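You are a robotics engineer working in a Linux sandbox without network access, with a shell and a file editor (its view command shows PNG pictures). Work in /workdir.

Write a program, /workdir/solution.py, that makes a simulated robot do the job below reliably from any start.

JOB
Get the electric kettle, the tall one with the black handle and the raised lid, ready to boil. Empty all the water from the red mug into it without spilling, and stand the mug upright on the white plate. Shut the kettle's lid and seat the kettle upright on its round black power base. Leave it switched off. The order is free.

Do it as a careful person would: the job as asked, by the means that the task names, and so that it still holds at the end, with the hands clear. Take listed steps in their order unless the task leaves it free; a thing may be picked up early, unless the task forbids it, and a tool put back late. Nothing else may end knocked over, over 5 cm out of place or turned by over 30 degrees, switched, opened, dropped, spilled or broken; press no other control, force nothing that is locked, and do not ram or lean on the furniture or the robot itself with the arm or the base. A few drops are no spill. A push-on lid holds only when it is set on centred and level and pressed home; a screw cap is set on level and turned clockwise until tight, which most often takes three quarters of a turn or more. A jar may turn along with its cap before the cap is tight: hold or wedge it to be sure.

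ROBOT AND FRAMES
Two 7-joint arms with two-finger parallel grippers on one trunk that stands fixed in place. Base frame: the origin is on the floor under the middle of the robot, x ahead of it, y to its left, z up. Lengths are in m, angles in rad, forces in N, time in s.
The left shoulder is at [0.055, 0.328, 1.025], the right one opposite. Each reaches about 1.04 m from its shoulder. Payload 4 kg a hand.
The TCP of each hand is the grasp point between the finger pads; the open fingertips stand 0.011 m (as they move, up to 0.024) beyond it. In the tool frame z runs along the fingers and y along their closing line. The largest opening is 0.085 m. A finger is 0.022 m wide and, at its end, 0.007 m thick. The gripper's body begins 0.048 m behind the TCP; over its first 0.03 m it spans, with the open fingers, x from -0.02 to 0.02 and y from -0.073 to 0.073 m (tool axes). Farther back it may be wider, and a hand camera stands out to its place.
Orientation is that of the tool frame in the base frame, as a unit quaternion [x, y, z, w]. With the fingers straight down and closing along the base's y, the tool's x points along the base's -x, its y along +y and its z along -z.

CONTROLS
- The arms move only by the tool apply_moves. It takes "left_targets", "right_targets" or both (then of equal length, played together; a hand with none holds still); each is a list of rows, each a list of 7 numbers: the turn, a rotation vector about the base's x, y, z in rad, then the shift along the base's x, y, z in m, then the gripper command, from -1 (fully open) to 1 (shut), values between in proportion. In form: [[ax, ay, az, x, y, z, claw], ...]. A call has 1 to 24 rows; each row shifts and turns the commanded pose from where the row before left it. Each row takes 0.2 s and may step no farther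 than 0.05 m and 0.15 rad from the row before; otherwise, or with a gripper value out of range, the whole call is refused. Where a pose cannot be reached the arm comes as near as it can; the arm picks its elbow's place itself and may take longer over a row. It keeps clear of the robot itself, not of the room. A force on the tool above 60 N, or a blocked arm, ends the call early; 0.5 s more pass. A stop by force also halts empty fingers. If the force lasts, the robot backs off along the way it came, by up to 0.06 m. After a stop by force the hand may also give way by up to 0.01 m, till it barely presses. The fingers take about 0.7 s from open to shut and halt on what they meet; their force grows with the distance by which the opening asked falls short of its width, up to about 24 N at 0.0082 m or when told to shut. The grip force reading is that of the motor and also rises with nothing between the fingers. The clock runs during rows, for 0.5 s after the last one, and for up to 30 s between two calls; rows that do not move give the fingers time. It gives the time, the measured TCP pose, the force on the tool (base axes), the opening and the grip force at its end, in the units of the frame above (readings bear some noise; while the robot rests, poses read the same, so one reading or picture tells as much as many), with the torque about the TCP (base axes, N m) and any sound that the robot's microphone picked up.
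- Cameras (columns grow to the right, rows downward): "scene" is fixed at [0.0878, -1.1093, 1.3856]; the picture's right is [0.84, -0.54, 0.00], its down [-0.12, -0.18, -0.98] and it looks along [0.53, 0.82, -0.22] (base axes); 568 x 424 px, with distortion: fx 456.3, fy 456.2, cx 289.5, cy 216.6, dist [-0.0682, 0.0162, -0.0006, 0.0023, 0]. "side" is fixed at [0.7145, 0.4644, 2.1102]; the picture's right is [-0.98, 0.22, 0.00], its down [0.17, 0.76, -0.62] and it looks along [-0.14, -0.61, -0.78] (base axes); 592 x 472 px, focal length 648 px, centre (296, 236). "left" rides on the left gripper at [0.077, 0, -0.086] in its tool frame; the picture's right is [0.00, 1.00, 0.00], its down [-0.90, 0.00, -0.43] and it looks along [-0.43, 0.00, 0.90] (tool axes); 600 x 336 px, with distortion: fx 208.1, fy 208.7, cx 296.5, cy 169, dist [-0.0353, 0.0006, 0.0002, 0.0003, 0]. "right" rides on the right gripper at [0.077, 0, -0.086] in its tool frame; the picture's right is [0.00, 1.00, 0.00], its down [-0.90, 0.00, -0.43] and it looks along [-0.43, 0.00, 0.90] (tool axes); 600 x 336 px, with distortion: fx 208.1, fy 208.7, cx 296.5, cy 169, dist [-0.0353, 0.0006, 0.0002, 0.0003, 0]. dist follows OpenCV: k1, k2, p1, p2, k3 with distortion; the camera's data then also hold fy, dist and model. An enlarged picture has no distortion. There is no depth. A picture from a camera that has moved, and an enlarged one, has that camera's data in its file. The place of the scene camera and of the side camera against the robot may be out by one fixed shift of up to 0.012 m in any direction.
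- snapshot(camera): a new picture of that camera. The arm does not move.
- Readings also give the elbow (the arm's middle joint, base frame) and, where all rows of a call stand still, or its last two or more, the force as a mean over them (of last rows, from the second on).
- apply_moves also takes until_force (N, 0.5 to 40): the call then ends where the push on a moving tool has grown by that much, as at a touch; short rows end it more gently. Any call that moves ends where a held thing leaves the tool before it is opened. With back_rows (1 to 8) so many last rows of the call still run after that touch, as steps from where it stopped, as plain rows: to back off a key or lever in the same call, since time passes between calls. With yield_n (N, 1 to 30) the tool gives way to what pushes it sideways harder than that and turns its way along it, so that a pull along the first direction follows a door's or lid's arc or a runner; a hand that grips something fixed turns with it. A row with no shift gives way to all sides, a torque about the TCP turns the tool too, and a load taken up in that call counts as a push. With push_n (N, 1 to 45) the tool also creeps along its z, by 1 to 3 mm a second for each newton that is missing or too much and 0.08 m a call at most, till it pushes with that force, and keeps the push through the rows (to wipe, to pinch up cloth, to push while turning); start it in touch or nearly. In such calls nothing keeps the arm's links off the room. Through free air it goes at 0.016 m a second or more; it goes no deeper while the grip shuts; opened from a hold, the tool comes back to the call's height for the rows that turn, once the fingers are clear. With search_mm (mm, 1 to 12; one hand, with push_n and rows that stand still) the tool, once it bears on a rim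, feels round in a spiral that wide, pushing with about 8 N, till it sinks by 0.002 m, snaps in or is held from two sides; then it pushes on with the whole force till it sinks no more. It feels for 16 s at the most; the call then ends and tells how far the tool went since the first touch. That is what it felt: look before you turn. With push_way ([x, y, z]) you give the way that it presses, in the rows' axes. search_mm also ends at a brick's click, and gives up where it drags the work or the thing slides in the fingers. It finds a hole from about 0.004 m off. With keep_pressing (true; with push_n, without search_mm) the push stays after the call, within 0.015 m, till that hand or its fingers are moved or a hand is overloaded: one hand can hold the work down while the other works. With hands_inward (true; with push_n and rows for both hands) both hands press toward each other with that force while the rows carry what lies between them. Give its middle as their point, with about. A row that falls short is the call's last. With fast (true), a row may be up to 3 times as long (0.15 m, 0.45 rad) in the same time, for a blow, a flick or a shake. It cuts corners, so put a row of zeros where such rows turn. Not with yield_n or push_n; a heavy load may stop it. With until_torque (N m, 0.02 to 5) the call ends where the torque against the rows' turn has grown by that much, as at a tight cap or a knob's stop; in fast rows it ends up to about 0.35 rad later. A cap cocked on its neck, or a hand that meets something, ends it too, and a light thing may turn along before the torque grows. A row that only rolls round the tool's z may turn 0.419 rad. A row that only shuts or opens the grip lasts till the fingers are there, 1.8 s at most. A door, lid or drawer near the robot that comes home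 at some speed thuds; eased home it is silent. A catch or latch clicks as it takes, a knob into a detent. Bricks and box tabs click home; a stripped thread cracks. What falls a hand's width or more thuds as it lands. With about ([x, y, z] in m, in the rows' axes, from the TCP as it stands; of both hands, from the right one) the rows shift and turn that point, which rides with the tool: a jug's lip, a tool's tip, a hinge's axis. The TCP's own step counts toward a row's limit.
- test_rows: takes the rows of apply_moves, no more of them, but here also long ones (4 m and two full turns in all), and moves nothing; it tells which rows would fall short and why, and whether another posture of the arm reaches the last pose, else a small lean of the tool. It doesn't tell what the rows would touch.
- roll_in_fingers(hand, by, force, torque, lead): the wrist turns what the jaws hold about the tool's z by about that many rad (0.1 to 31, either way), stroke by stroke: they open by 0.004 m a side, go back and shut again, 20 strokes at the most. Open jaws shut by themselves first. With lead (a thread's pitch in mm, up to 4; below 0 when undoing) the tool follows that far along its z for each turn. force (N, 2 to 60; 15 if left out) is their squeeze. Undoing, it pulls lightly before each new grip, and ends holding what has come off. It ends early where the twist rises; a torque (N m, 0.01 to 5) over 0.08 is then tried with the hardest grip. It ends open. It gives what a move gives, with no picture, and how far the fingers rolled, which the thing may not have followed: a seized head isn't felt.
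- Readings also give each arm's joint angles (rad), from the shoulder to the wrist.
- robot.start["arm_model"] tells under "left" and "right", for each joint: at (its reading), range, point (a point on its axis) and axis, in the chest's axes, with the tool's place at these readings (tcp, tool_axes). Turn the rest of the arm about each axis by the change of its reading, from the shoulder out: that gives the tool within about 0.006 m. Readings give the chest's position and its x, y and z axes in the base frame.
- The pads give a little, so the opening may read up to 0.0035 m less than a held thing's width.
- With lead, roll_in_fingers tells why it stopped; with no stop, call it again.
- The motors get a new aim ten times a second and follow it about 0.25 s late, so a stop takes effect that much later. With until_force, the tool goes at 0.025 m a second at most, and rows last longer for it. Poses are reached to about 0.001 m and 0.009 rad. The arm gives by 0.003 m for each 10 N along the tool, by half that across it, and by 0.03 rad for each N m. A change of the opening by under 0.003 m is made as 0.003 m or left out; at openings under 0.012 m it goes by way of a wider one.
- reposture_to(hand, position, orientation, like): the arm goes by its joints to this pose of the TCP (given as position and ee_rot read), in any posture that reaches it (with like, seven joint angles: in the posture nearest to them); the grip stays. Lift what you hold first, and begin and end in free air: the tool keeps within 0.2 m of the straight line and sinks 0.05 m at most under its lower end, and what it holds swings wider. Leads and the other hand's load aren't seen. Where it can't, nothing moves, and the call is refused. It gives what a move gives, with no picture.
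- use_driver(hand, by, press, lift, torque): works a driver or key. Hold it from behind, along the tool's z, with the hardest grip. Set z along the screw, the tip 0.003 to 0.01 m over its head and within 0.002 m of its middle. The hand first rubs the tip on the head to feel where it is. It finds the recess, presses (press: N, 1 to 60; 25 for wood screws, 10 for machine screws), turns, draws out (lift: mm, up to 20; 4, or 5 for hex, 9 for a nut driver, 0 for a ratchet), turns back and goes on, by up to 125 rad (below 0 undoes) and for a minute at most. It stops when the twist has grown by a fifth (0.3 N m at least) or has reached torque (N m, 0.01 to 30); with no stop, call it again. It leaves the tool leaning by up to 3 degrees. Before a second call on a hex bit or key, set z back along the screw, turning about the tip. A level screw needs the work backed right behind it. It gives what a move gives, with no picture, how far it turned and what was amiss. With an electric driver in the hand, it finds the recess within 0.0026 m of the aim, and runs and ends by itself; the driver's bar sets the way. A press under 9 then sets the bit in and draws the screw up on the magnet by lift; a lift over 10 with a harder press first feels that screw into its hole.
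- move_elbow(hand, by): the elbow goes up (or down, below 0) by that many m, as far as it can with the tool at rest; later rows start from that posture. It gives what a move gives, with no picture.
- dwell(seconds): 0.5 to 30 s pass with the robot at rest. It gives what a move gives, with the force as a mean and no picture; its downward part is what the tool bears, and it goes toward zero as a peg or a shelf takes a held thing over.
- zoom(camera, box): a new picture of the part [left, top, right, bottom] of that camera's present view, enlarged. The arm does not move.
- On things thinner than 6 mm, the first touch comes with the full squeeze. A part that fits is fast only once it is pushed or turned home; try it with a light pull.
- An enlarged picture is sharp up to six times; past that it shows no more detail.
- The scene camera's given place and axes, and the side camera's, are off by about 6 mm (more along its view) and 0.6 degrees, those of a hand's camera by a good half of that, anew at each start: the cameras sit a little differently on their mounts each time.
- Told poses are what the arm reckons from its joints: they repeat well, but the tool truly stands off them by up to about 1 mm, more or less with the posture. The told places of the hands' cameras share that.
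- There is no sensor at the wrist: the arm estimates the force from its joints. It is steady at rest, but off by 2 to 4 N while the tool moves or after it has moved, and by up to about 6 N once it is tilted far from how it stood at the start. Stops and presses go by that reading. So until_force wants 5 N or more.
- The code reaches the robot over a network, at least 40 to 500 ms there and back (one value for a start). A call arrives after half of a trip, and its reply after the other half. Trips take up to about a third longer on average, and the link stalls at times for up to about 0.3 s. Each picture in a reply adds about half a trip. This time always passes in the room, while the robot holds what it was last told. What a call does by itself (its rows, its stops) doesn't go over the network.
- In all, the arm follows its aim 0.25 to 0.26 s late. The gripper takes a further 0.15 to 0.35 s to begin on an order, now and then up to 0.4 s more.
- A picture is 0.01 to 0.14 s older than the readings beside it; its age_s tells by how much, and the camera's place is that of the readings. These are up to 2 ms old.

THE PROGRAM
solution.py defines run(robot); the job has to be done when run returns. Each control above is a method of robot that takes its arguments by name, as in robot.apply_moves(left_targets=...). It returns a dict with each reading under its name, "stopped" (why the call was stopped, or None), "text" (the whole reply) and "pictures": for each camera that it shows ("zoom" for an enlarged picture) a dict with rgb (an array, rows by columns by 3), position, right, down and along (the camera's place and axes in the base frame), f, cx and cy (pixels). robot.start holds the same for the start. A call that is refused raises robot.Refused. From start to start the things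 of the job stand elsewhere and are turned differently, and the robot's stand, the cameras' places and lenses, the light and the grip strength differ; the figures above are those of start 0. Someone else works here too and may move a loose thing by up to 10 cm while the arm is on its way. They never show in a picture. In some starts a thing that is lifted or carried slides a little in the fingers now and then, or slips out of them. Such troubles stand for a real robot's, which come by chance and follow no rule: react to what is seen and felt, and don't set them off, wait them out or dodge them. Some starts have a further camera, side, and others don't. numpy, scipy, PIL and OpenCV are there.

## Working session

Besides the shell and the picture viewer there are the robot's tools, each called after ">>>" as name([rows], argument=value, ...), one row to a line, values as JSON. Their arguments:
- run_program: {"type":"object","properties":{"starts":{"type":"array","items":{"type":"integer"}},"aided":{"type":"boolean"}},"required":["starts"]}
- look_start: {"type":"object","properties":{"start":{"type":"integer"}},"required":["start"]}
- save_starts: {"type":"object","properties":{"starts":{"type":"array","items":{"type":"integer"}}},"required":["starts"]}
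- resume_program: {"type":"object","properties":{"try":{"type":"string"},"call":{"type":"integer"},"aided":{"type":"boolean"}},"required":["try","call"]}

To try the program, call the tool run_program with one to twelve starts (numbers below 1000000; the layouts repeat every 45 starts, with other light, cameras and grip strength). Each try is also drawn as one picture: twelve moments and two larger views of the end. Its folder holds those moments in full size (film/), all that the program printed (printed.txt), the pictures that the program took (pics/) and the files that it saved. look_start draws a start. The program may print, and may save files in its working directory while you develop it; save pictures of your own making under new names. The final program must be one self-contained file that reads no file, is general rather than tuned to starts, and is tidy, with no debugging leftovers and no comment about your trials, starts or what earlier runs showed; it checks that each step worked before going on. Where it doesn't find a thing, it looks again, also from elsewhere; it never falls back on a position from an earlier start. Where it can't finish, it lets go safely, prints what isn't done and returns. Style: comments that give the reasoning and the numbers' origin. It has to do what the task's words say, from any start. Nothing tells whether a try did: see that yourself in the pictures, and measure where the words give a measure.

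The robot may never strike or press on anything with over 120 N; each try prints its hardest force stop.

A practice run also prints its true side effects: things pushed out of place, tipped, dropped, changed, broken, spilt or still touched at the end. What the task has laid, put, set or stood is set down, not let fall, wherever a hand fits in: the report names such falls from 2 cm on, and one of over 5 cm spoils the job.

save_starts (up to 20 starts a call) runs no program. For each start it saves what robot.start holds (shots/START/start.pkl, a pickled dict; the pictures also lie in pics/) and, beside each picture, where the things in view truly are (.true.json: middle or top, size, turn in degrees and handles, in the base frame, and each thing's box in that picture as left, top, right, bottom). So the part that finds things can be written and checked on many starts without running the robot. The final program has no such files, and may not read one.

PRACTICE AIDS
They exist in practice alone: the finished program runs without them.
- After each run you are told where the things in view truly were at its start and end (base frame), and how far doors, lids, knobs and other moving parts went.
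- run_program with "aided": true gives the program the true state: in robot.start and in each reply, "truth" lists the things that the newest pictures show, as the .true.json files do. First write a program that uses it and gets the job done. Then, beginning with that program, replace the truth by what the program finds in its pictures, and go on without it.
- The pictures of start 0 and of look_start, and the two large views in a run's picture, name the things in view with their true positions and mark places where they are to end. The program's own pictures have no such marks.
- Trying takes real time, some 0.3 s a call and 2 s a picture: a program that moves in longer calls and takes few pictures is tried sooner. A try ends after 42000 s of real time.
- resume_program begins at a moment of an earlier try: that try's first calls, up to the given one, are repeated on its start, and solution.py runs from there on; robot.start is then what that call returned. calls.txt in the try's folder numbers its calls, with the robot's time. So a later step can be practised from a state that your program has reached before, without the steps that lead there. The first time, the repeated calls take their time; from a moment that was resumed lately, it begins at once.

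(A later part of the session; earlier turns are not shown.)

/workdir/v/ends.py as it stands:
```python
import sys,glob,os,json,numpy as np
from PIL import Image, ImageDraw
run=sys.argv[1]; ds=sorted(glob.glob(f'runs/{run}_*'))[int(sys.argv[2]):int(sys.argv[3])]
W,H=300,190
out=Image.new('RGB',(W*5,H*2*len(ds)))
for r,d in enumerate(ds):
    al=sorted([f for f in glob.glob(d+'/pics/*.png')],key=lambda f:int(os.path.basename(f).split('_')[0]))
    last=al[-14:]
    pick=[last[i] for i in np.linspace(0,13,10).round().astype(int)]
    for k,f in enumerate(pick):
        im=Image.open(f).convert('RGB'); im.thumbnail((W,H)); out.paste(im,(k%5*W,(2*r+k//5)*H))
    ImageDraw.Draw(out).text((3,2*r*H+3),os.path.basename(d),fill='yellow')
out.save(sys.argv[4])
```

View /workdir/v/a.png

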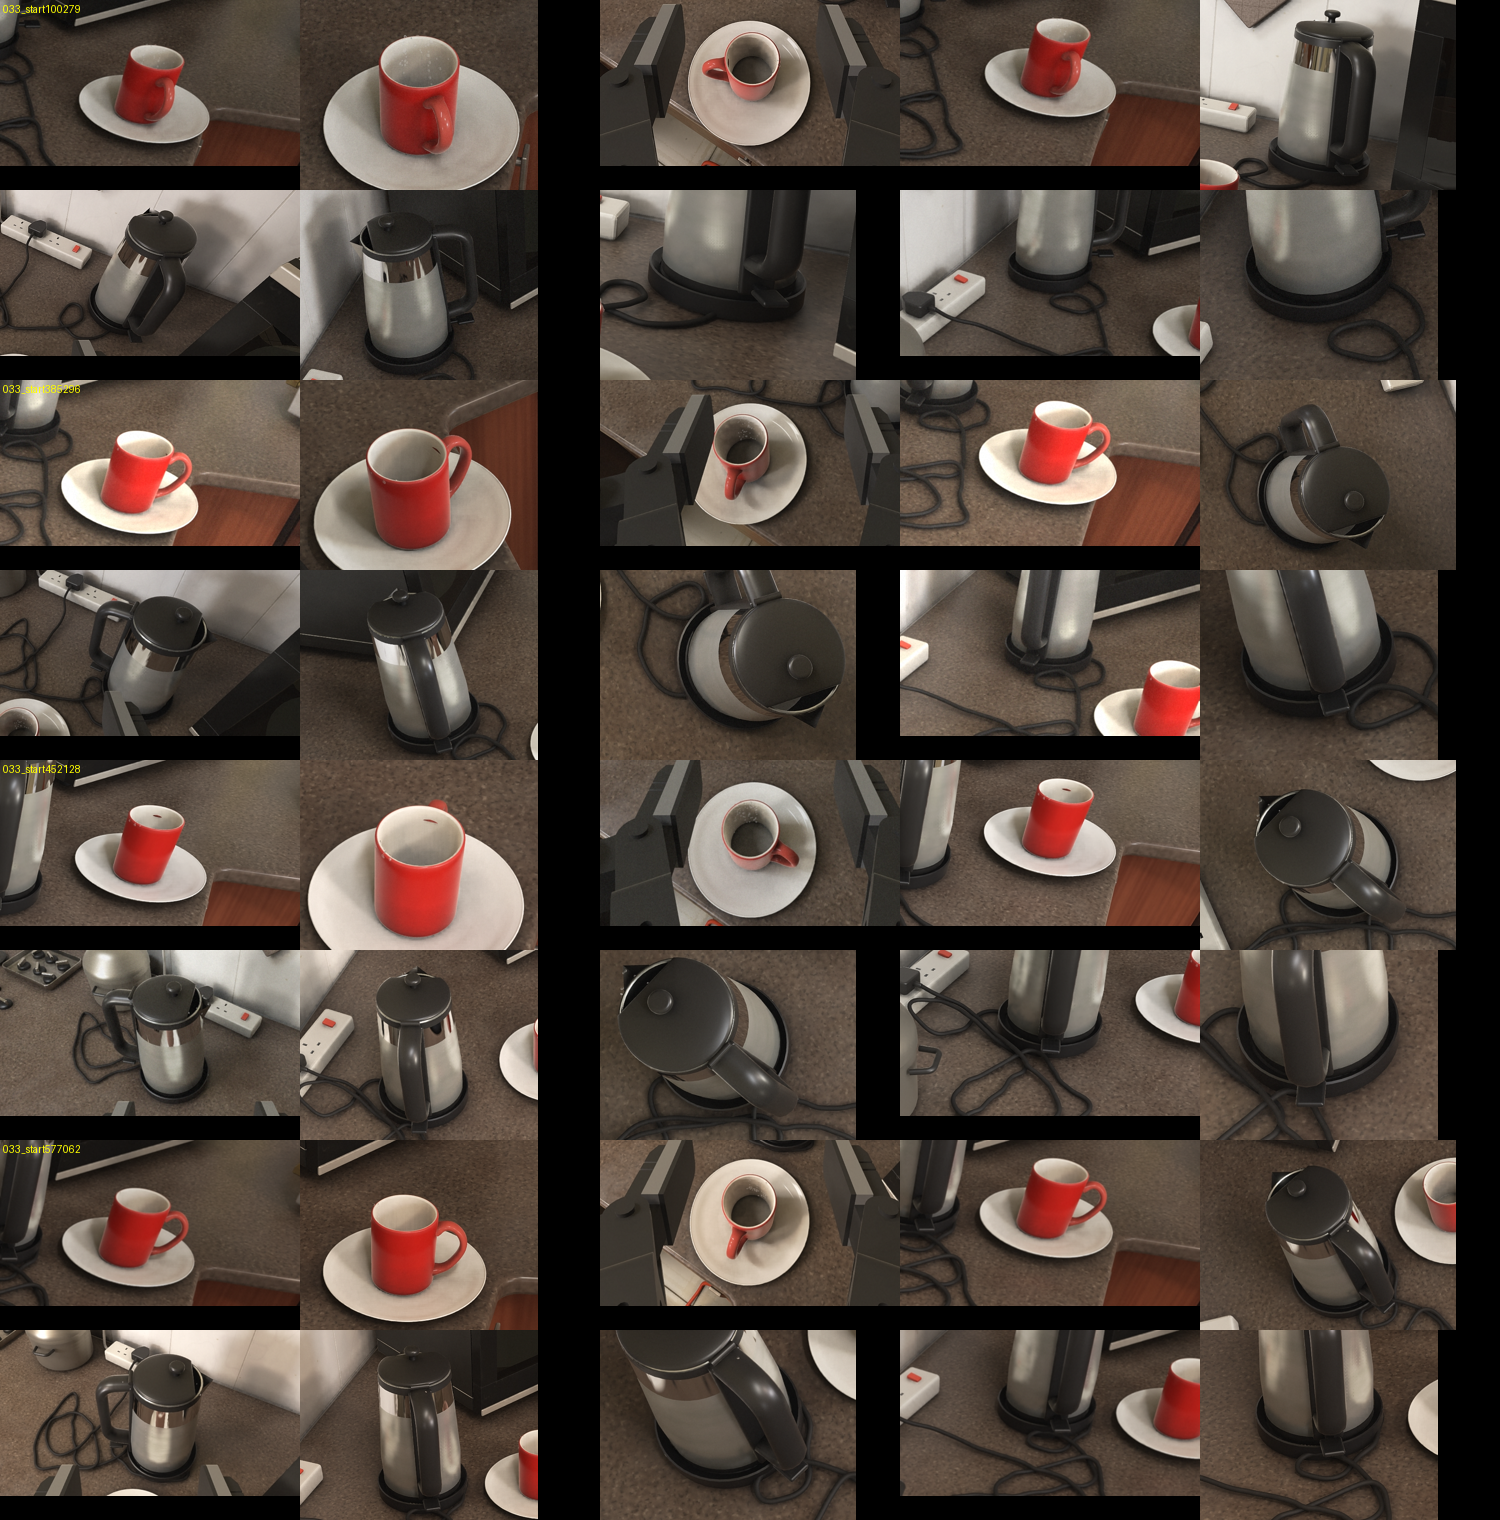

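View /workdir/v/b.png

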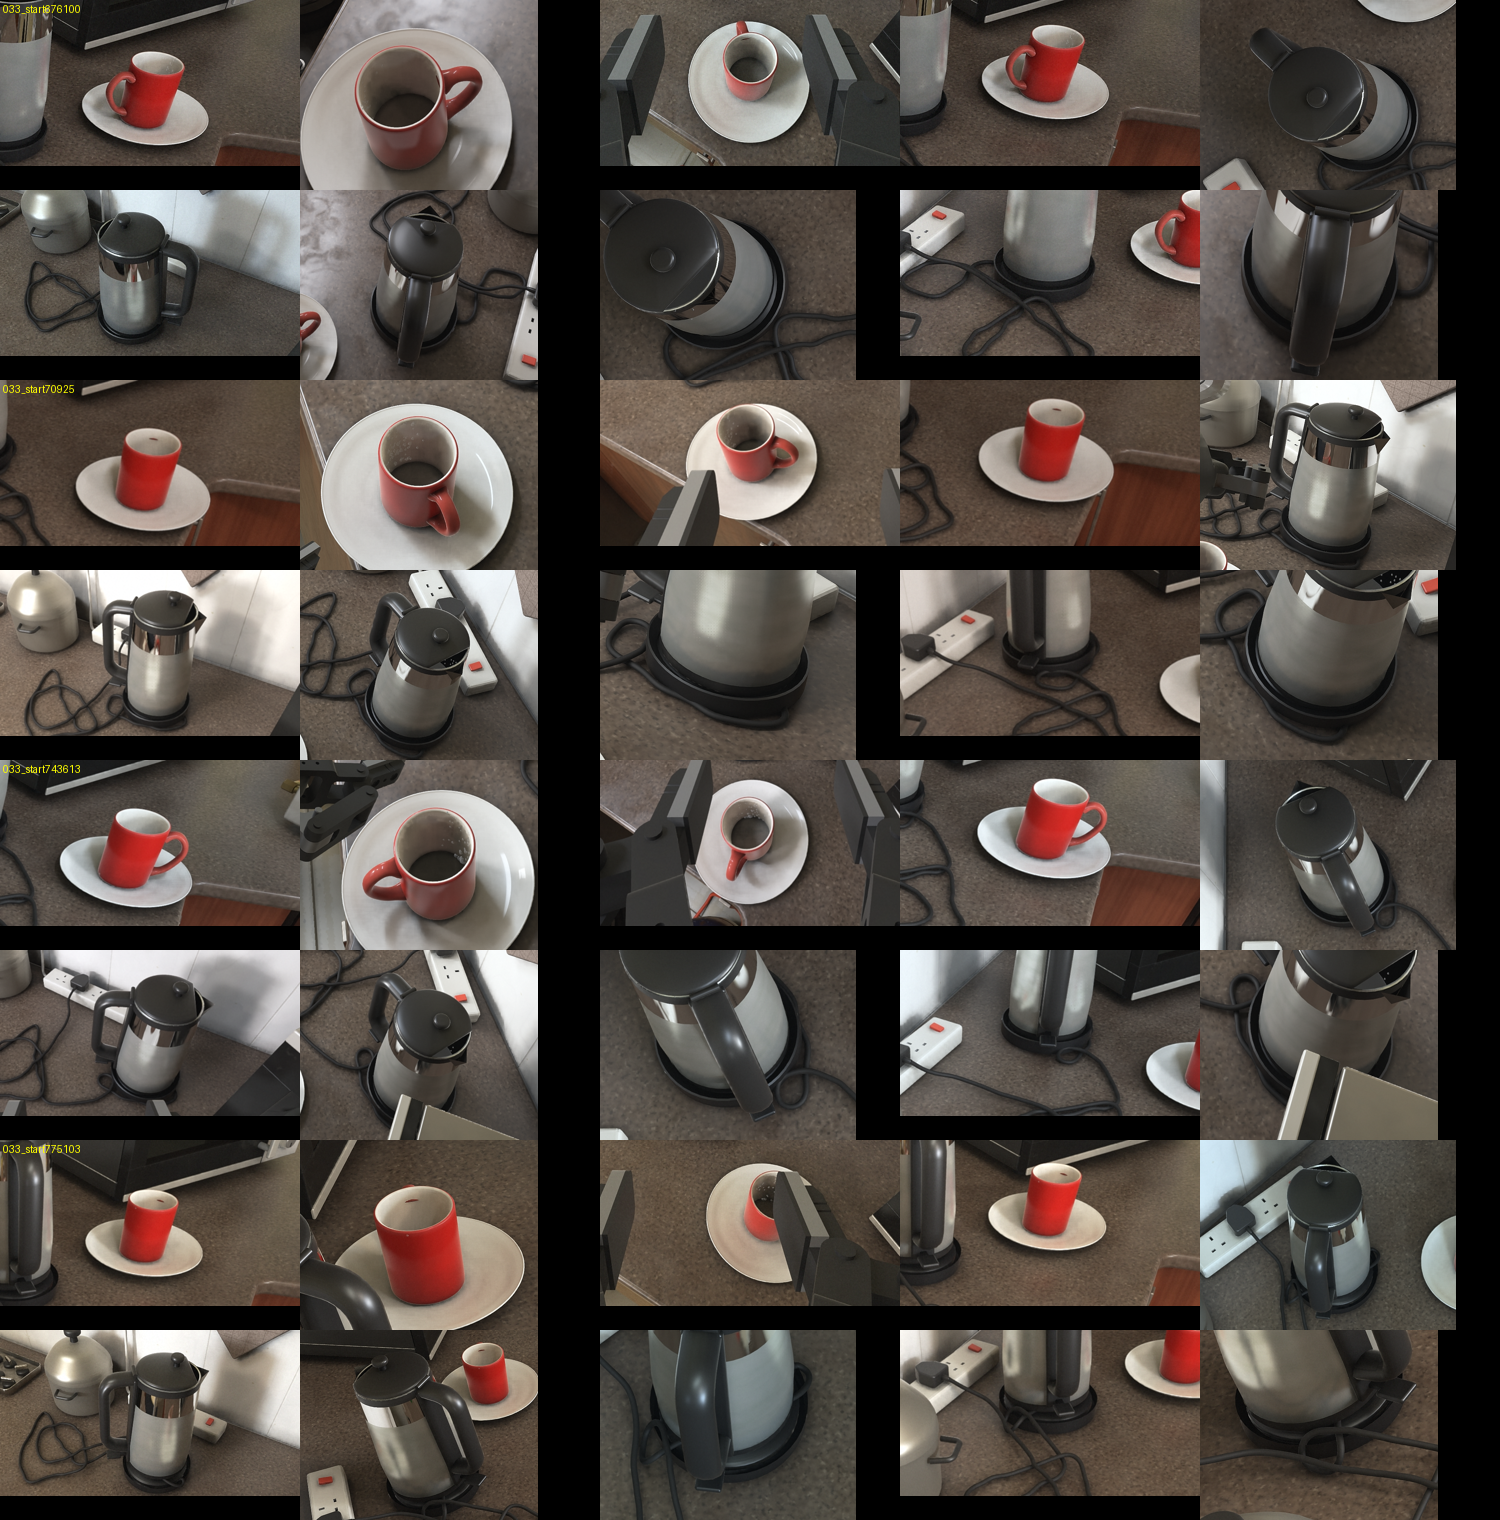

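View /workdir/v/c.png

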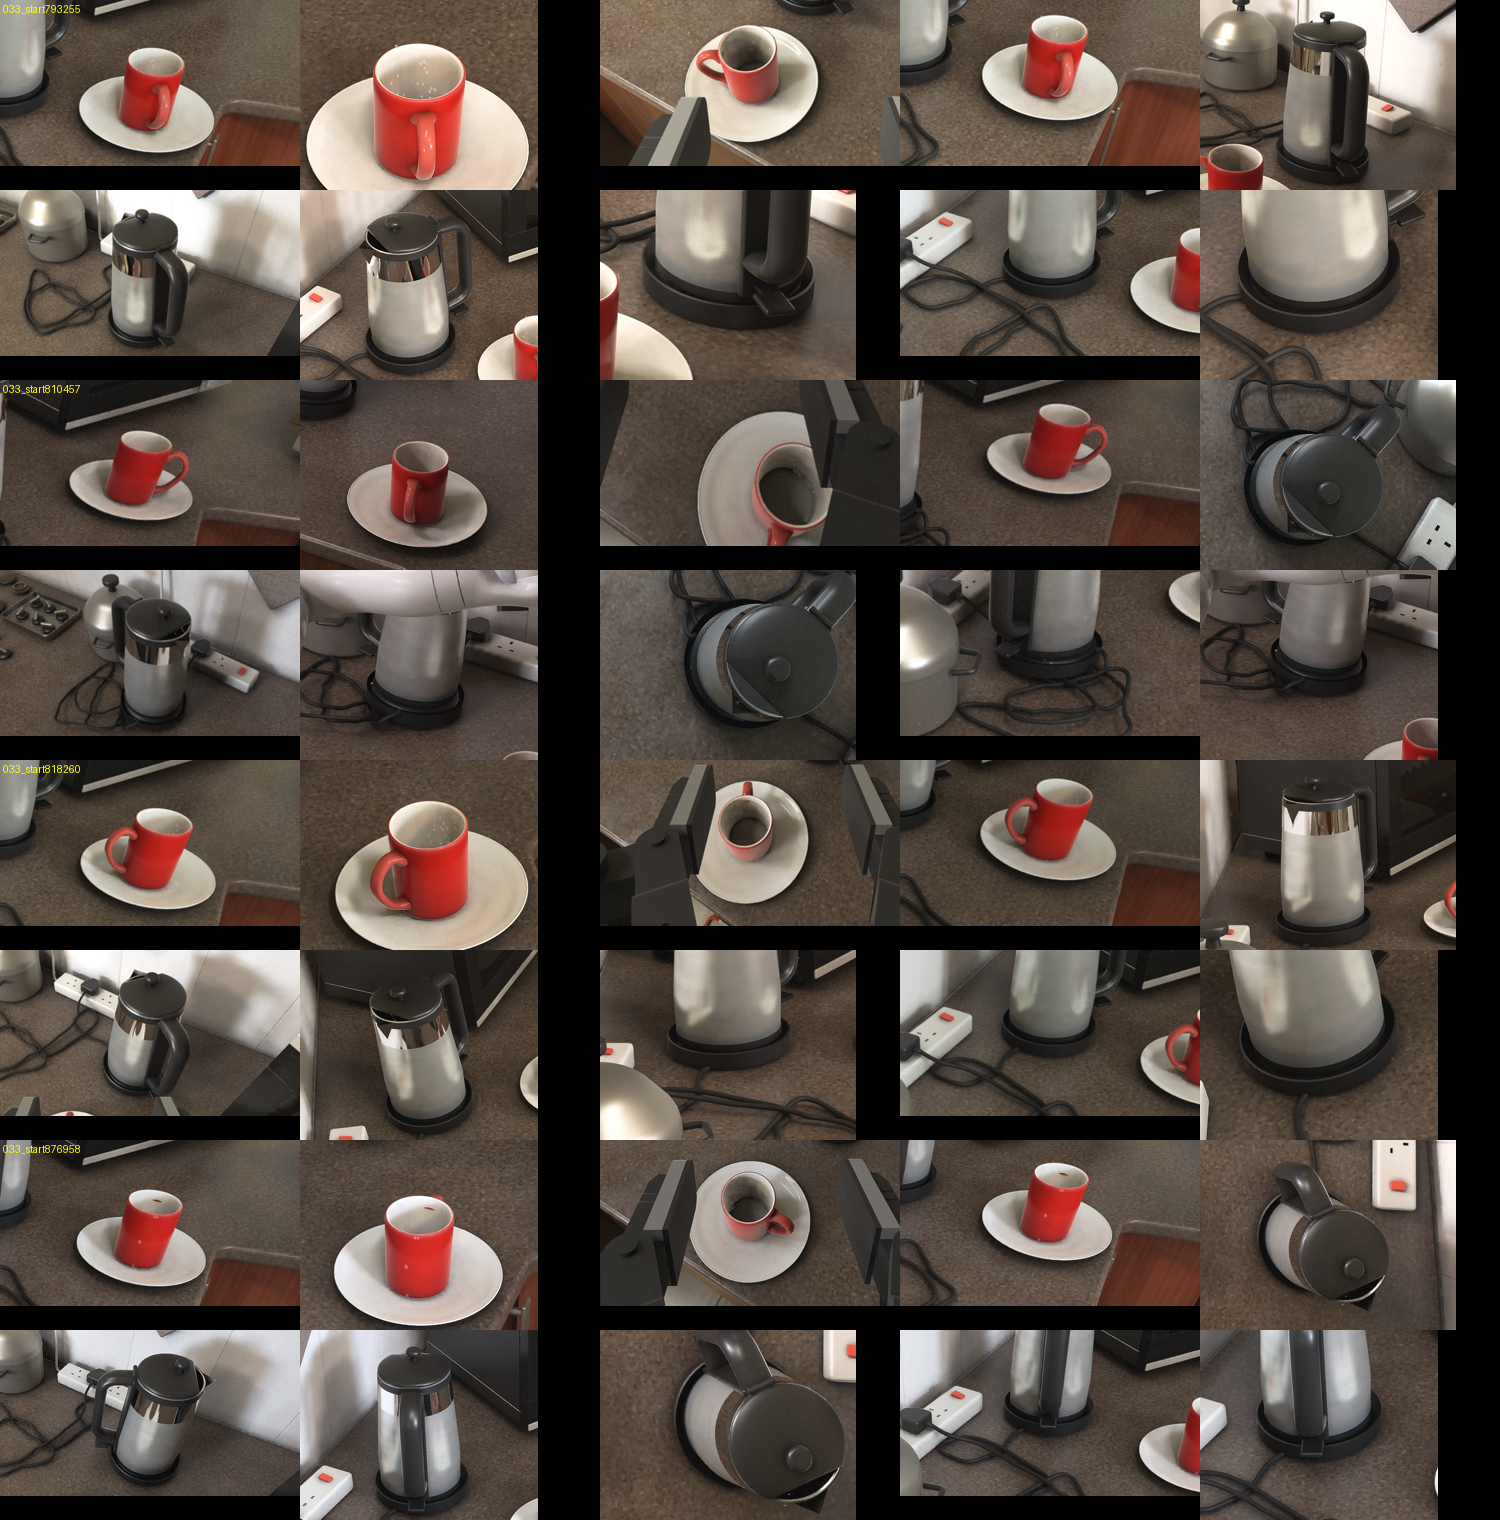

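>>> run_program(starts=[801828,916312,142514,825300,428732,402598,354256,92442,177346,669783,249490,843971], aided=false)

```text
start 801828: the program ran to its end; ended at 412 s after 476 calls; force stops 0; side effects: none; picture: runs/034_start801828/film.png
truly, at the start (base frame, m): mug middle [0.601, -0.254, 0.967], turned 49.0 degrees; electric kettle middle [0.647, -0.017, 1.031], turned 9.0 degrees; side plate middle [0.71, -0.486, 0.93], turned -4.0 degrees; kettle lid middle [0.666, -0.013, 1.195], turned to 81.9 degrees (shut 0.0, open 82.0); kettle base middle [0.841, -0.248, 0.937], turned 117.0 degrees; hob screw middle [0.686, 0.35, 0.923], turned -87.0 degrees; hob screw middle [0.712, 0.382, 0.923], turned 47.0 degrees; insulating tape middle [0.7, 0.22, 0.929], turned -90.0 degrees; tool drawer middle [0.615, 0.419, 0.774], slid to 0.0 (shut 0.0, open 0.42)
truly, at the end (base frame, m): mug middle [0.699, -0.492, 0.974], turned -154.0 degrees; electric kettle middle [0.825, -0.22, 1.05], turned 107.0 degrees; side plate middle [0.71, -0.486, 0.93], turned -4.0 degrees; kettle lid middle [0.831, -0.251, 1.157], turned to -0.0 degrees (shut 0.0, open 82.0); kettle base middle [0.841, -0.249, 0.934], turned 117.0 degrees; pan support middle [0.215, -0.771, 1.053], turned -127.0 degrees; microwave door middle [0.725, -0.813, 1.11], turned to 0.0 degrees (shut 0.0, open 95.0)
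truly, parts that move: kettle lid turns from 0 (shut) to 82 (open) degrees: 81.9 at the start, -0 to 81.9 on the way, -0 at the end; tool drawer slides from 0 (shut) to 420 (open) mm: 0 at the start, 0 to 0 on the way, 0 at the end; microwave door turns from 0 (shut) to 95 (open) degrees: 0 at the start, 0 to 0 on the way, 0 at the end; kettle switch turns from 0 (shut) to 14 (open) degrees: -0 at the start, -0 to -0 on the way, 0 at the end; extension switch turns from -10 (shut) to 10 (open) degrees: 10 at the start, 10 to 10 on the way, 10 at the end
Done: mug emptied and on the plate, lid shut, kettle on its base.

start 916312: the program ran to its end; ended at 393 s after 414 calls; force stops 0; side effects: none; picture: runs/034_start916312/film.png
truly, at the start (base frame, m): mug middle [0.669, -0.156, 0.967], turned 78.0 degrees; electric kettle middle [0.642, 0.051, 1.031], turned 78.0 degrees; side plate middle [0.622, -0.338, 0.93], turned 179.0 degrees; kettle lid middle [0.645, 0.071, 1.195], turned to 81.9 degrees (shut 0.0, open 82.0); kettle base middle [0.891, -0.393, 0.931], turned -70.0 degrees; hob screw middle [0.686, 0.35, 0.923], turned -87.0 degrees; hob screw middle [0.69, 0.44, 0.928], turned -90.0 degrees; hob screw middle [0.712, 0.382, 0.923], turned 47.0 degrees; insulating tape middle [0.7, 0.22, 0.929], turned -90.0 degrees; tool drawer middle [0.615, 0.419, 0.774], slid to 0.0 (shut 0.0, open 0.42)
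truly, at the end (base frame, m): mug middle [0.609, -0.349, 0.974], turned -140.0 degrees; electric kettle middle [0.882, -0.363, 1.047], turned 111.0 degrees; side plate middle [0.622, -0.338, 0.93], turned 179.0 degrees; kettle lid middle [0.892, -0.39, 1.155], turned to -0.0 degrees (shut 0.0, open 82.0); kettle base middle [0.891, -0.393, 0.931], turned -70.0 degrees; pan support middle [0.215, -0.771, 1.053], turned -127.0 degrees; microwave door middle [0.725, -0.813, 1.11], turned to 0.0 degrees (shut 0.0, open 95.0)
truly, parts that move: kettle lid turns from 0 (shut) to 82 (open) degrees: 81.9 at the start, -0 to 81.9 on the way, -0 at the end; tool drawer slides from 0 (shut) to 420 (open) mm: 0 at the start, 0 to 0 on the way, 0 at the end; microwave door turns from 0 (shut) to 95 (open) degrees: 0 at the start, 0 to 0 on the way, 0 at the end; kettle switch turns from 0 (shut) to 14 (open) degrees: -0 at the start, -0 to -0 on the way, 0 at the end; extension switch turns from -10 (shut) to 10 (open) degrees: 10 at the start, 10 to 10 on the way, 10 at the end
Done: mug emptied and on the plate, lid shut, kettle on its base.

start 142514: the program ran to its end; ended at 402 s after 455 calls; force stops 0; side effects: none; picture: runs/034_start142514/film.png
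truly, at the start (base frame, m): mug middle [0.53, -0.248, 0.967], turned -90.0 degrees; electric kettle middle [0.651, -0.052, 1.031], turned 47.0 degrees; side plate middle [0.55, -0.439, 0.93], turned -169.0 degrees; kettle lid middle [0.664, -0.038, 1.195], turned to 81.9 degrees (shut 0.0, open 82.0); kettle base middle [0.788, -0.52, 0.932], turned 27.0 degrees; hob screw middle [0.59, 0.34, 0.928], turned -90.0 degrees; hob screw middle [0.586, 0.25, 0.923], turned -87.0 degrees; hob screw middle [0.612, 0.282, 0.923], turned 47.0 degrees; blanking cap middle [0.62, 0.47, 0.944], turned -90.0 degrees; gas union middle [0.62, 0.47, 0.935], turned -90.0 degrees; insulating tape middle [0.6, 0.12, 0.929], turned -90.0 degrees; tool drawer middle [0.515, 0.319, 0.774], slid to 0.0 (shut 0.0, open 0.42); cross-head screwdriver middle [0.55, 0.68, 0.934], turned 86.0 degrees; screw dish middle [0.72, 0.32, 0.933], turned -90.0 degrees; hob screw middle [0.724, 0.335, 0.927], turned 48.0 degrees; detail brush middle [0.69, 0.515, 0.928], turned -114.0 degrees
truly, at the end (base frame, m): mug middle [0.553, -0.455, 0.974], turned -81.0 degrees; electric kettle middle [0.803, -0.493, 1.047], turned 60.0 degrees; side plate middle [0.55, -0.439, 0.93], turned -169.0 degrees; kettle lid middle [0.788, -0.518, 1.155], turned to -0.0 degrees (shut 0.0, open 82.0); kettle base middle [0.788, -0.52, 0.931], turned 27.0 degrees; blanking cap middle [0.62, 0.47, 0.944], turned -90.0 degrees
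truly, parts that move: kettle lid turns from 0 (shut) to 82 (open) degrees: 81.9 at the start, -0 to 81.9 on the way, -0 at the end; tool drawer slides from 0 (shut) to 420 (open) mm: 0 at the start, 0 to 0 on the way, 0 at the end; microwave door turns from 0 (shut) to 95 (open) degrees: 0 at the start, 0 to 0 on the way, 0 at the end; kettle switch turns from 0 (shut) to 14 (open) degrees: 0 at the start, 0 to 0 on the way, 0 at the end; extension switch turns from -10 (shut) to 10 (open) degrees: 10 at the start, 10 to 10 on the way, 10 at the end
Done: mug emptied and on the plate, lid shut, kettle on its base.

start 825300: the program ran to its end; ended at 527 s after 475 calls; force stops 0; side effects: none; picture: runs/034_start825300/film.png
truly, at the start (base frame, m): mug middle [0.496, -0.259, 0.967], turned 126.0 degrees; electric kettle middle [0.629, -0.089, 1.031], turned -170.0 degrees; side plate middle [0.567, -0.514, 0.93], turned 83.0 degrees; kettle lid middle [0.61, -0.093, 1.195], turned to 81.9 degrees (shut 0.0, open 82.0); kettle base middle [0.828, -0.568, 0.931], turned -83.0 degrees; hob screw middle [0.59, 0.34, 0.928], turned -90.0 degrees; hob screw middle [0.586, 0.25, 0.923], turned -87.0 degrees; hob screw middle [0.612, 0.282, 0.923], turned 47.0 degrees; blanking cap middle [0.62, 0.47, 0.944], turned -90.0 degrees; gas union middle [0.62, 0.47, 0.935], turned -90.0 degrees; kettle switch middle [0.563, -0.101, 0.942], turned to -0.0 degrees (shut 0.0, open 14.0); insulating tape middle [0.6, 0.12, 0.929], turned -90.0 degrees; tool drawer middle [0.515, 0.319, 0.774], slid to 0.0 (shut 0.0, open 0.42); cross-head screwdriver middle [0.55, 0.68, 0.934], turned 86.0 degrees; screw dish middle [0.72, 0.32, 0.933], turned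 -90.0 degrees; hob screw middle [0.724, 0.335, 0.927], turned 48.0 degrees
truly, at the end (base frame, m): mug middle [0.551, -0.516, 0.974], turned 180.0 degrees; electric kettle middle [0.816, -0.537, 1.047], turned 110.0 degrees; side plate middle [0.567, -0.514, 0.93], turned 83.0 degrees; kettle lid middle [0.826, -0.564, 1.155], turned to -0.0 degrees (shut 0.0, open 82.0); kettle base middle [0.828, -0.568, 0.931], turned -83.0 degrees; blanking cap middle [0.62, 0.47, 0.944], turned -90.0 degrees
truly, parts that move: kettle lid turns from 0 (shut) to 82 (open) degrees: 81.9 at the start, -0 to 81.9 on the way, -0 at the end; kettle switch turns from 0 (shut) to 14 (open) degrees: -0 at the start, -0 to -0 on the way, 0 at the end; tool drawer slides from 0 (shut) to 420 (open) mm: 0 at the start, 0 to 0 on the way, 0 at the end; extension switch turns from -10 (shut) to 10 (open) degrees: 10 at the start, 10 to 10 on the way, 10 at the end; microwave door turns from 0 (shut) to 95 (open) degrees: 0 at the start, 0 to 0 on the way, 0 at the end
Done: mug emptied and on the plate, lid shut, kettle on its base.

start 428732: the program ran to its end; ended at 404 s after 406 calls; force stops 0; side effects: none; picture: runs/034_start428732/film.png
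truly, at the start (base frame, m): mug middle [0.526, -0.25, 0.967], turned -62.0 degrees; electric kettle middle [0.616, 0.002, 1.031], turned 140.0 degrees; side plate middle [0.564, -0.495, 0.93], turned -20.0 degrees; kettle lid middle [0.601, 0.014, 1.195], turned to 81.9 degrees (shut 0.0, open 82.0); kettle base middle [0.826, -0.559, 0.931], turned -102.0 degrees; hob screw middle [0.586, 0.3, 0.923], turned -87.0 degrees; hob screw middle [0.59, 0.39, 0.928], turned -90.0 degrees; hob screw middle [0.612, 0.332, 0.923], turned 47.0 degrees; insulating tape middle [0.6, 0.17, 0.929], turned -90.0 degrees; blanking cap middle [0.62, 0.52, 0.944], turned -90.0 degrees; tool drawer middle [0.515, 0.369, 0.774], slid to 0.0 (shut 0.0, open 0.42); hob screw middle [0.704, 0.37, 0.932], turned -90.0 degrees; kettle switch middle [0.565, 0.044, 0.942], turned to -0.0 degrees (shut 0.0, open 14.0); screw dish middle [0.72, 0.37, 0.933], turned -90.0 degrees; hob screw middle [0.724, 0.385, 0.927], turned 48.0 degrees; cooker knob middle [0.725, 0.2, 0.931], turned 178.0 degrees
truly, at the end (base frame, m): mug middle [0.547, -0.502, 0.974], turned -160.0 degrees; electric kettle middle [0.814, -0.529, 1.047], turned 110.0 degrees; side plate middle [0.564, -0.495, 0.93], turned -20.0 degrees; kettle lid middle [0.823, -0.557, 1.155], turned to -0.0 degrees (shut 0.0, open 82.0); kettle base middle [0.826, -0.559, 0.931], turned -102.0 degrees; microwave door middle [0.625, -0.863, 1.11], turned to 0.0 degrees (shut 0.0, open 95.0)
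truly, parts that move: kettle lid turns from 0 (shut) to 82 (open) degrees: 81.9 at the start, -0 to 81.9 on the way, -0 at the end; tool drawer slides from 0 (shut) to 420 (open) mm: 0 at the start, 0 to 0 on the way, 0 at the end; kettle switch turns from 0 (shut) to 14 (open) degrees: -0 at the start, -0 to -0 on the way, 0 at the end; microwave door turns from 0 (shut) to 95 (open) degrees: 0 at the start, 0 to 0 on the way, 0 at the end; extension switch turns from -10 (shut) to 10 (open) degrees: 10 at the start, 10 to 10 on the way, 10 at the end
Done: mug emptied and on the plate, lid shut, kettle on its base.

start 402598: the program ran to its end; ended at 427 s after 463 calls; force stops 0; side effects: none; picture: runs/034_start402598/film.png
truly, at the start (base frame, m): mug middle [0.601, -0.159, 0.967], turned 20.0 degrees; electric kettle middle [0.666, 0.061, 1.031], turned 74.0 degrees; side plate middle [0.647, -0.356, 0.93], turned -104.0 degrees; kettle lid middle [0.67, 0.08, 1.195], turned to 81.9 degrees (shut 0.0, open 82.0); kettle base middle [0.91, -0.503, 0.934], turned 101.0 degrees; hob screw middle [0.686, 0.35, 0.923], turned -87.0 degrees; hob screw middle [0.712, 0.382, 0.923], turned 47.0 degrees; insulating tape middle [0.7, 0.22, 0.929], turned -90.0 degrees; kettle switch middle [0.684, 0.125, 0.942], turned to -0.0 degrees (shut 0.0, open 14.0); tool drawer middle [0.615, 0.419, 0.774], slid to 0.0 (shut 0.0, open 0.42)
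truly, at the end (base frame, m): mug middle [0.654, -0.373, 0.974], turned -70.0 degrees; electric kettle middle [0.9, -0.473, 1.047], turned 112.0 degrees; side plate middle [0.647, -0.356, 0.93], turned -104.0 degrees; kettle lid middle [0.91, -0.5, 1.155], turned to -0.0 degrees (shut 0.0, open 82.0); kettle base middle [0.911, -0.503, 0.931], turned 102.0 degrees; microwave door middle [0.725, -0.813, 1.11], turned to 0.0 degrees (shut 0.0, open 95.0)
truly, parts that move: kettle lid turns from 0 (shut) to 82 (open) degrees: 81.9 at the start, -0 to 81.9 on the way, -0 at the end; kettle switch turns from 0 (shut) to 14 (open) degrees: -0 at the start, -0 to -0 on the way, 0 at the end; tool drawer slides from 0 (shut) to 420 (open) mm: 0 at the start, 0 to 0 on the way, 0 at the end; microwave door turns from 0 (shut) to 95 (open) degrees: 0 at the start, 0 to 0 on the way, 0 at the end; extension switch turns from -10 (shut) to 10 (open) degrees: 10 at the start, 10 to 10 on the way, 10 at the end
Done: mug emptied and on the plate, lid shut, kettle on its base.

start 354256: the program ran to its end; ended at 326 s after 395 calls; force stops 0; side effects: none; picture: runs/034_start354256/film.png
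truly, at the start (base frame, m): mug middle [0.552, -0.259, 0.967], turned 108.0 degrees; electric kettle middle [0.557, -0.046, 1.031], turned 124.0 degrees; side plate middle [0.547, -0.462, 0.93], turned -2.0 degrees; kettle lid middle [0.545, -0.031, 1.195], turned to 81.9 degrees (shut 0.0, open 82.0); kettle base middle [0.795, -0.531, 0.931], turned -31.0 degrees; hob screw middle [0.59, 0.34, 0.928], turned -90.0 degrees; hob screw middle [0.586, 0.25, 0.923], turned -87.0 degrees; hob screw middle [0.612, 0.282, 0.923], turned 47.0 degrees; blanking cap middle [0.62, 0.47, 0.944], turned -90.0 degrees; gas union middle [0.62, 0.47, 0.935], turned -90.0 degrees; insulating tape middle [0.6, 0.12, 0.929], turned -90.0 degrees; tool drawer middle [0.515, 0.319, 0.774], slid to 0.0 (shut 0.0, open 0.42); cross-head screwdriver middle [0.55, 0.68, 0.934], turned 86.0 degrees; screw dish middle [0.72, 0.32, 0.933], turned -90.0 degrees; kettle switch middle [0.519, 0.009, 0.942], turned to -0.0 degrees (shut 0.0, open 14.0); hob screw middle [0.724, 0.335, 0.927], turned 48.0 degrees
truly, at the end (base frame, m): mug middle [0.532, -0.468, 0.974], turned -162.0 degrees; electric kettle middle [0.784, -0.502, 1.047], turned 111.0 degrees; side plate middle [0.547, -0.462, 0.93], turned -2.0 degrees; kettle lid middle [0.794, -0.529, 1.155], turned to -0.0 degrees (shut 0.0, open 82.0); kettle base middle [0.795, -0.531, 0.931], turned -31.0 degrees; blanking cap middle [0.62, 0.47, 0.944], turned -90.0 degrees
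truly, parts that move: kettle lid turns from 0 (shut) to 82 (open) degrees: 81.9 at the start, -0 to 81.9 on the way, -0 at the end; tool drawer slides from 0 (shut) to 420 (open) mm: 0 at the start, 0 to 0 on the way, 0 at the end; kettle switch turns from 0 (shut) to 14 (open) degrees: -0 at the start, -0 to -0 on the way, 0 at the end; extension switch turns from -10 (shut) to 10 (open) degrees: 10 at the start, 10 to 10 on the way, 10 at the end
Done: mug emptied and on the plate, lid shut, kettle on its base.

start 92442: the program ran to its end; ended at 348 s after 336 calls; force stops 0; side effects: none; picture: runs/034_start92442/film.png
truly, at the start (base frame, m): mug middle [0.535, -0.203, 0.967], turned 15.0 degrees; electric kettle middle [0.572, 0.028, 1.031], turned 159.0 degrees; side plate middle [0.56, -0.478, 0.93], turned 105.0 degrees; kettle lid middle [0.554, 0.034, 1.195], turned to 81.9 degrees (shut 0.0, open 82.0); kettle base middle [0.806, -0.522, 0.931], turned -145.0 degrees; hob screw middle [0.586, 0.3, 0.923], turned -87.0 degrees; hob screw middle [0.59, 0.39, 0.928], turned -90.0 degrees; hob screw middle [0.612, 0.332, 0.923], turned 47.0 degrees; insulating tape middle [0.6, 0.17, 0.929], turned -90.0 degrees; blanking cap middle [0.62, 0.52, 0.944], turned -90.0 degrees; kettle switch middle [0.51, 0.052, 0.942], turned to -0.0 degrees (shut 0.0, open 14.0); tool drawer middle [0.515, 0.369, 0.774], slid to 0.0 (shut 0.0, open 0.42); screw dish middle [0.72, 0.37, 0.933], turned -90.0 degrees; hob screw middle [0.724, 0.385, 0.927], turned 48.0 degrees; cooker knob middle [0.725, 0.2, 0.931], turned 178.0 degrees; cooker knob middle [0.75, 0.28, 0.931], turned -115.0 degrees
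truly, at the end (base frame, m): mug middle [0.546, -0.483, 0.974], turned -161.0 degrees; electric kettle middle [0.807, -0.49, 1.047], turned 90.0 degrees; side plate middle [0.56, -0.478, 0.93], turned 105.0 degrees; kettle lid middle [0.806, -0.518, 1.155], turned to -0.0 degrees (shut 0.0, open 82.0); kettle base middle [0.806, -0.522, 0.931], turned -145.0 degrees; microwave door middle [0.625, -0.863, 1.11], turned to 0.0 degrees (shut 0.0, open 95.0)
truly, parts that move: kettle lid turns from 0 (shut) to 82 (open) degrees: 81.9 at the start, -0 to 81.9 on the way, -0 at the end; kettle switch turns from 0 (shut) to 14 (open) degrees: -0 at the start, -0 to -0 on the way, 0 at the end; tool drawer slides from 0 (shut) to 420 (open) mm: 0 at the start, 0 to 0 on the way, 0 at the end; microwave door turns from 0 (shut) to 95 (open) degrees: 0 at the start, 0 to 0 on the way, 0 at the end; extension switch turns from -10 (shut) to 10 (open) degrees: 10 at the start, 10 to 10 on the way, 10 at the end
Done: mug emptied and on the plate, lid shut, kettle on its base.

start 177346: the program ran to its end; ended at 458 s after 521 calls; force stops 0; side effects: none; picture: runs/034_start177346/film.png
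truly, at the start (base frame, m): mug middle [0.465, -0.202, 0.967], turned -165.0 degrees; electric kettle middle [0.538, -0.034, 1.031], turned -167.0 degrees; side plate middle [0.511, -0.388, 0.93], turned -175.0 degrees; kettle lid middle [0.519, -0.039, 1.195], turned to 81.9 degrees (shut 0.0, open 82.0); kettle base middle [0.701, -0.396, 0.94], turned -124.0 degrees; hob screw middle [0.536, 0.3, 0.923], turned -87.0 degrees; hob screw middle [0.54, 0.39, 0.928], turned -90.0 degrees; hob screw middle [0.562, 0.332, 0.923], turned 47.0 degrees; insulating tape middle [0.55, 0.17, 0.929], turned -90.0 degrees; blanking cap middle [0.57, 0.52, 0.944], turned -90.0 degrees; gas union middle [0.57, 0.52, 0.935], turned -90.0 degrees; kettle cord middle [0.663, -0.293, 0.944]; hob screw middle [0.654, 0.37, 0.932], turned -90.0 degrees; kettle switch middle [0.472, -0.049, 0.942], turned to -0.0 degrees (shut 0.0, open 14.0); screw dish middle [0.67, 0.37, 0.933], turned -90.0 degrees; hob screw middle [0.68, 0.356, 0.932], turned -90.0 degrees
truly, at the end (base frame, m): mug middle [0.488, -0.404, 0.98], turned -70.0 degrees; electric kettle middle [0.701, -0.376, 1.057], turned 125.0 degrees; side plate middle [0.511, -0.388, 0.93], turned -175.0 degrees; kettle lid middle [0.727, -0.406, 1.161], turned to -0.0 degrees (shut 0.0, open 82.0); kettle base middle [0.706, -0.397, 0.939], turned -119.0 degrees; kettle switch middle [0.654, -0.316, 0.975], turned to -0.0 degrees (shut 0.0, open 14.0); hob screw middle [0.562, 0.332, 0.923], turned 47.0 degrees; blanking cap middle [0.57, 0.52, 0.944], turned -90.0 degrees
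truly, parts that move: kettle lid turns from 0 (shut) to 82 (open) degrees: 81.9 at the start, -0 to 81.9 on the way, -0 at the end; kettle switch turns from 0 (shut) to 14 (open) degrees: -0 at the start, -0 to -0 on the way, -0 at the end; tool drawer slides from 0 (shut) to 420 (open) mm: 0 at the start, 0 to 0 on the way, 0 at the end; microwave door turns from 0 (shut) to 95 (open) degrees: 0 at the start, 0 to 0 on the way, 0 at the end; extension switch turns from -10 (shut) to 10 (open) degrees: 10 at the start, 10 to 10 on the way, 10 at the end
Not done: seat kettle (the power base was not found).

start 669783: the program ran to its end; ended at 293 s after 360 calls; force stops 0; side effects: none; picture: runs/034_start669783/film.png
truly, at the start (base frame, m): mug middle [0.489, -0.213, 0.967], turned -20.0 degrees; electric kettle middle [0.609, 0.007, 1.031], turned 162.0 degrees; side plate middle [0.496, -0.469, 0.93], turned 98.0 degrees; kettle lid middle [0.591, 0.012, 1.195], turned to 81.9 degrees (shut 0.0, open 82.0); kettle base middle [0.759, -0.49, 0.931], turned -14.0 degrees; hob screw middle [0.536, 0.3, 0.923], turned -87.0 degrees; hob screw middle [0.54, 0.39, 0.928], turned -90.0 degrees; hob screw middle [0.562, 0.332, 0.923], turned 47.0 degrees; insulating tape middle [0.55, 0.17, 0.929], turned -90.0 degrees; blanking cap middle [0.57, 0.52, 0.944], turned -90.0 degrees; gas union middle [0.57, 0.52, 0.935], turned -90.0 degrees; hob screw middle [0.654, 0.37, 0.932], turned -90.0 degrees; screw dish middle [0.67, 0.37, 0.933], turned -90.0 degrees; hob screw middle [0.674, 0.385, 0.927], turned 48.0 degrees; tool drawer middle [0.465, 0.369, 0.774], slid to 0.0 (shut 0.0, open 0.42); kettle cord middle [0.682, -0.311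, 0.927]
truly, at the end (base frame, m): mug middle [0.479, -0.471, 0.974], turned -172.0 degrees; electric kettle middle [0.747, -0.458, 1.047], turned 109.0 degrees; side plate middle [0.496, -0.469, 0.93], turned 98.0 degrees; kettle lid middle [0.756, -0.486, 1.155], turned to -0.0 degrees (shut 0.0, open 82.0); kettle base middle [0.759, -0.49, 0.931], turned -14.0 degrees; microwave door middle [0.575, -0.863, 1.11], turned to 0.0 degrees (shut 0.0, open 95.0); hob screw middle [0.562, 0.332, 0.923], turned 47.0 degrees; blanking cap middle [0.57, 0.52, 0.944], turned -90.0 degrees
truly, parts that move: kettle lid turns from 0 (shut) to 82 (open) degrees: 81.9 at the start, -0 to 81.9 on the way, -0 at the end; tool drawer slides from 0 (shut) to 420 (open) mm: 0 at the start, 0 to 0 on the way, 0 at the end; microwave door turns from 0 (shut) to 95 (open) degrees: 0 at the start, 0 to 0 on the way, 0 at the end; kettle switch turns from 0 (shut) to 14 (open) degrees: -0 at the start, -0 to -0 on the way, 0 at the end; extension switch turns from -10 (shut) to 10 (open) degrees: 10 at the start, 10 to 10 on the way, 10 at the end
Done: mug emptied and on the plate, lid shut, kettle on its base.

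start 249490: the program ran to its end; ended at 441 s after 463 calls; force stops 0; side effects: none; picture: runs/034_start249490/film.png
truly, at the start (base frame, m): mug middle [0.52, -0.185, 0.967], turned 25.0 degrees; electric kettle middle [0.631, -0.018, 1.031], turned 14.0 degrees; side plate middle [0.552, -0.497, 0.93], turned -91.0 degrees; kettle lid middle [0.65, -0.013, 1.195], turned to 81.9 degrees (shut 0.0, open 82.0); kettle base middle [0.788, -0.521, 0.931], turned -150.0 degrees; hob screw middle [0.586, 0.3, 0.923], turned -87.0 degrees; hob screw middle [0.59, 0.39, 0.928], turned -90.0 degrees; insulating tape middle [0.6, 0.17, 0.929], turned -90.0 degrees; blanking cap middle [0.62, 0.52, 0.944], turned -90.0 degrees; gas union middle [0.62, 0.52, 0.935], turned -90.0 degrees; tool drawer middle [0.515, 0.369, 0.774], slid to 0.0 (shut 0.0, open 0.42); screw dish middle [0.72, 0.37, 0.933], turned -90.0 degrees; hob screw middle [0.724, 0.385, 0.927], turned 48.0 degrees; cooker knob middle [0.725, 0.2, 0.931], turned 178.0 degrees; cooker knob middle [0.75, 0.28, 0.931], turned -115.0 degrees; cross-head screwdriver middle [0.55, 0.73, 0.934], turned 86.0 degrees
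truly, at the end (base frame, m): mug middle [0.534, -0.5, 0.974], turned -169.0 degrees; electric kettle middle [0.805, -0.492, 1.047], turned 59.0 degrees; side plate middle [0.552, -0.497, 0.93], turned -91.0 degrees; kettle lid middle [0.789, -0.516, 1.155], turned to -0.0 degrees (shut 0.0, open 82.0); kettle base middle [0.788, -0.521, 0.931], turned -150.0 degrees; microwave door middle [0.625, -0.863, 1.11], turned to 0.0 degrees (shut 0.0, open 95.0)
truly, parts that move: kettle lid turns from 0 (shut) to 82 (open) degrees: 81.9 at the start, -0 to 81.9 on the way, -0 at the end; tool drawer slides from 0 (shut) to 420 (open) mm: 0 at the start, 0 to 0 on the way, 0 at the end; microwave door turns from 0 (shut) to 95 (open) degrees: 0 at the start, 0 to 0 on the way, 0 at the end; kettle switch turns from 0 (shut) to 14 (open) degrees: -0 at the start, -0 to -0 on the way, 0 at the end; extension switch turns from -10 (shut) to 10 (open) degrees: 10 at the start, 10 to 10 on the way, 10 at the end
Done: mug emptied and on the plate, lid shut, kettle on its base.

start 843971: the program ran to its end; ended at 422 s after 443 calls; force stops 0; side effects: none; picture: runs/034_start843971/film.png
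truly, at the start (base frame, m): mug middle [0.617, -0.152, 0.967], turned 19.0 degrees; electric kettle middle [0.637, 0.018, 1.031], turned -180.0 degrees; side plate middle [0.654, -0.366, 0.93], turned 177.0 degrees; kettle lid middle [0.617, 0.017, 1.195], turned to 81.9 degrees (shut 0.0, open 82.0); kettle base middle [0.937, -0.31, 0.931], turned 163.0 degrees; hob screw middle [0.686, 0.35, 0.923], turned -87.0 degrees; hob screw middle [0.69, 0.44, 0.928], turned -90.0 degrees; hob screw middle [0.712, 0.382, 0.923], turned 47.0 degrees; insulating tape middle [0.7, 0.22, 0.929], turned -90.0 degrees; kettle switch middle [0.57, 0.018, 0.942], turned to -0.0 degrees (shut 0.0, open 14.0); tool drawer middle [0.615, 0.419, 0.774], slid to 0.0 (shut 0.0, open 0.42)
truly, at the end (base frame, m): mug middle [0.658, -0.383, 0.974], turned -81.0 degrees; electric kettle middle [0.92, -0.282, 1.047], turned 118.0 degrees; side plate middle [0.654, -0.366, 0.93], turned 177.0 degrees; kettle lid middle [0.934, -0.308, 1.155], turned to -0.0 degrees (shut 0.0, open 82.0); kettle base middle [0.937, -0.31, 0.931], turned 163.0 degrees; pan support middle [0.215, -0.771, 1.053], turned -127.0 degrees; microwave door middle [0.725, -0.813, 1.11], turned to 0.0 degrees (shut 0.0, open 95.0)
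truly, parts that move: kettle lid turns from 0 (shut) to 82 (open) degrees: 81.9 at the start, -0 to 81.9 on the way, -0 at the end; kettle switch turns from 0 (shut) to 14 (open) degrees: -0 at the start, -0 to -0 on the way, 0 at the end; tool drawer slides from 0 (shut) to 420 (open) mm: 0 at the start, 0 to 0 on the way, 0 at the end; microwave door turns from 0 (shut) to 95 (open) degrees: 0 at the start, 0 to 0 on the way, 0 at the end; extension switch turns from -10 (shut) to 10 (open) degrees: 10 at the start, 10 to 10 on the way, 10 at the end
Done: mug emptied and on the plate, lid shut, kettle on its base.
```

```bash
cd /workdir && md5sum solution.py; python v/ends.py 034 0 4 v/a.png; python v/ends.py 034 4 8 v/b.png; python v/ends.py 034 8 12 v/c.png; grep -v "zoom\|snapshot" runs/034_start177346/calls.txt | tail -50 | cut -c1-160
```

```text
56c5f7d589980d39e9653a1bb24007b7  solution.py
326 304.1 s apply_moves
327 305.9 s apply_moves
332 307.1 s test_rows
333 309.1 s apply_moves
334 309.3 s test_rows
335 310.1 s apply_moves
344 315.1 s apply_moves
349 319.7 s apply_moves
350 320.5 s apply_moves
351 321.4 s apply_moves
352 322.2 s apply_moves
353 323.1 s apply_moves
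354 324.7 s apply_moves
355 326.8 s apply_moves
380 348.8 s reposture_to
381 349.0 s test_rows
382 350.4 s apply_moves
389 355.2 s apply_moves
394 360.8 s apply_moves
399 365.2 s apply_moves
400 366.9 s apply_moves
401 369.8 s apply_moves
406 371.7 s test_rows
407 373.1 s apply_moves
415 379.0 s apply_moves
423 386.1 s apply_moves
431 390.0 s apply_moves
436 394.6 s apply_moves
437 396.3 s apply_moves
442 402.2 s apply_moves
443 402.4 s test_rows
444 404.8 s apply_moves
449 410.8 s apply_moves
471 418.0 s test_rows
472 420.5 s apply_moves
476 421.5 s test_rows
477 424.1 s apply_moves
479 434.1 s reposture_to
492 438.0 s test_rows
493 440.0 s apply_moves
494 440.2 s test_rows
495 442.7 s apply_moves
500 443.9 s test_rows
501 446.5 s apply_moves
502 446.7 s test_rows
503 449.7 s apply_moves
508 450.9 s test_rows
509 452.5 s apply_moves
510 452.7 s test_rows
511 455.5 s apply_moves
```

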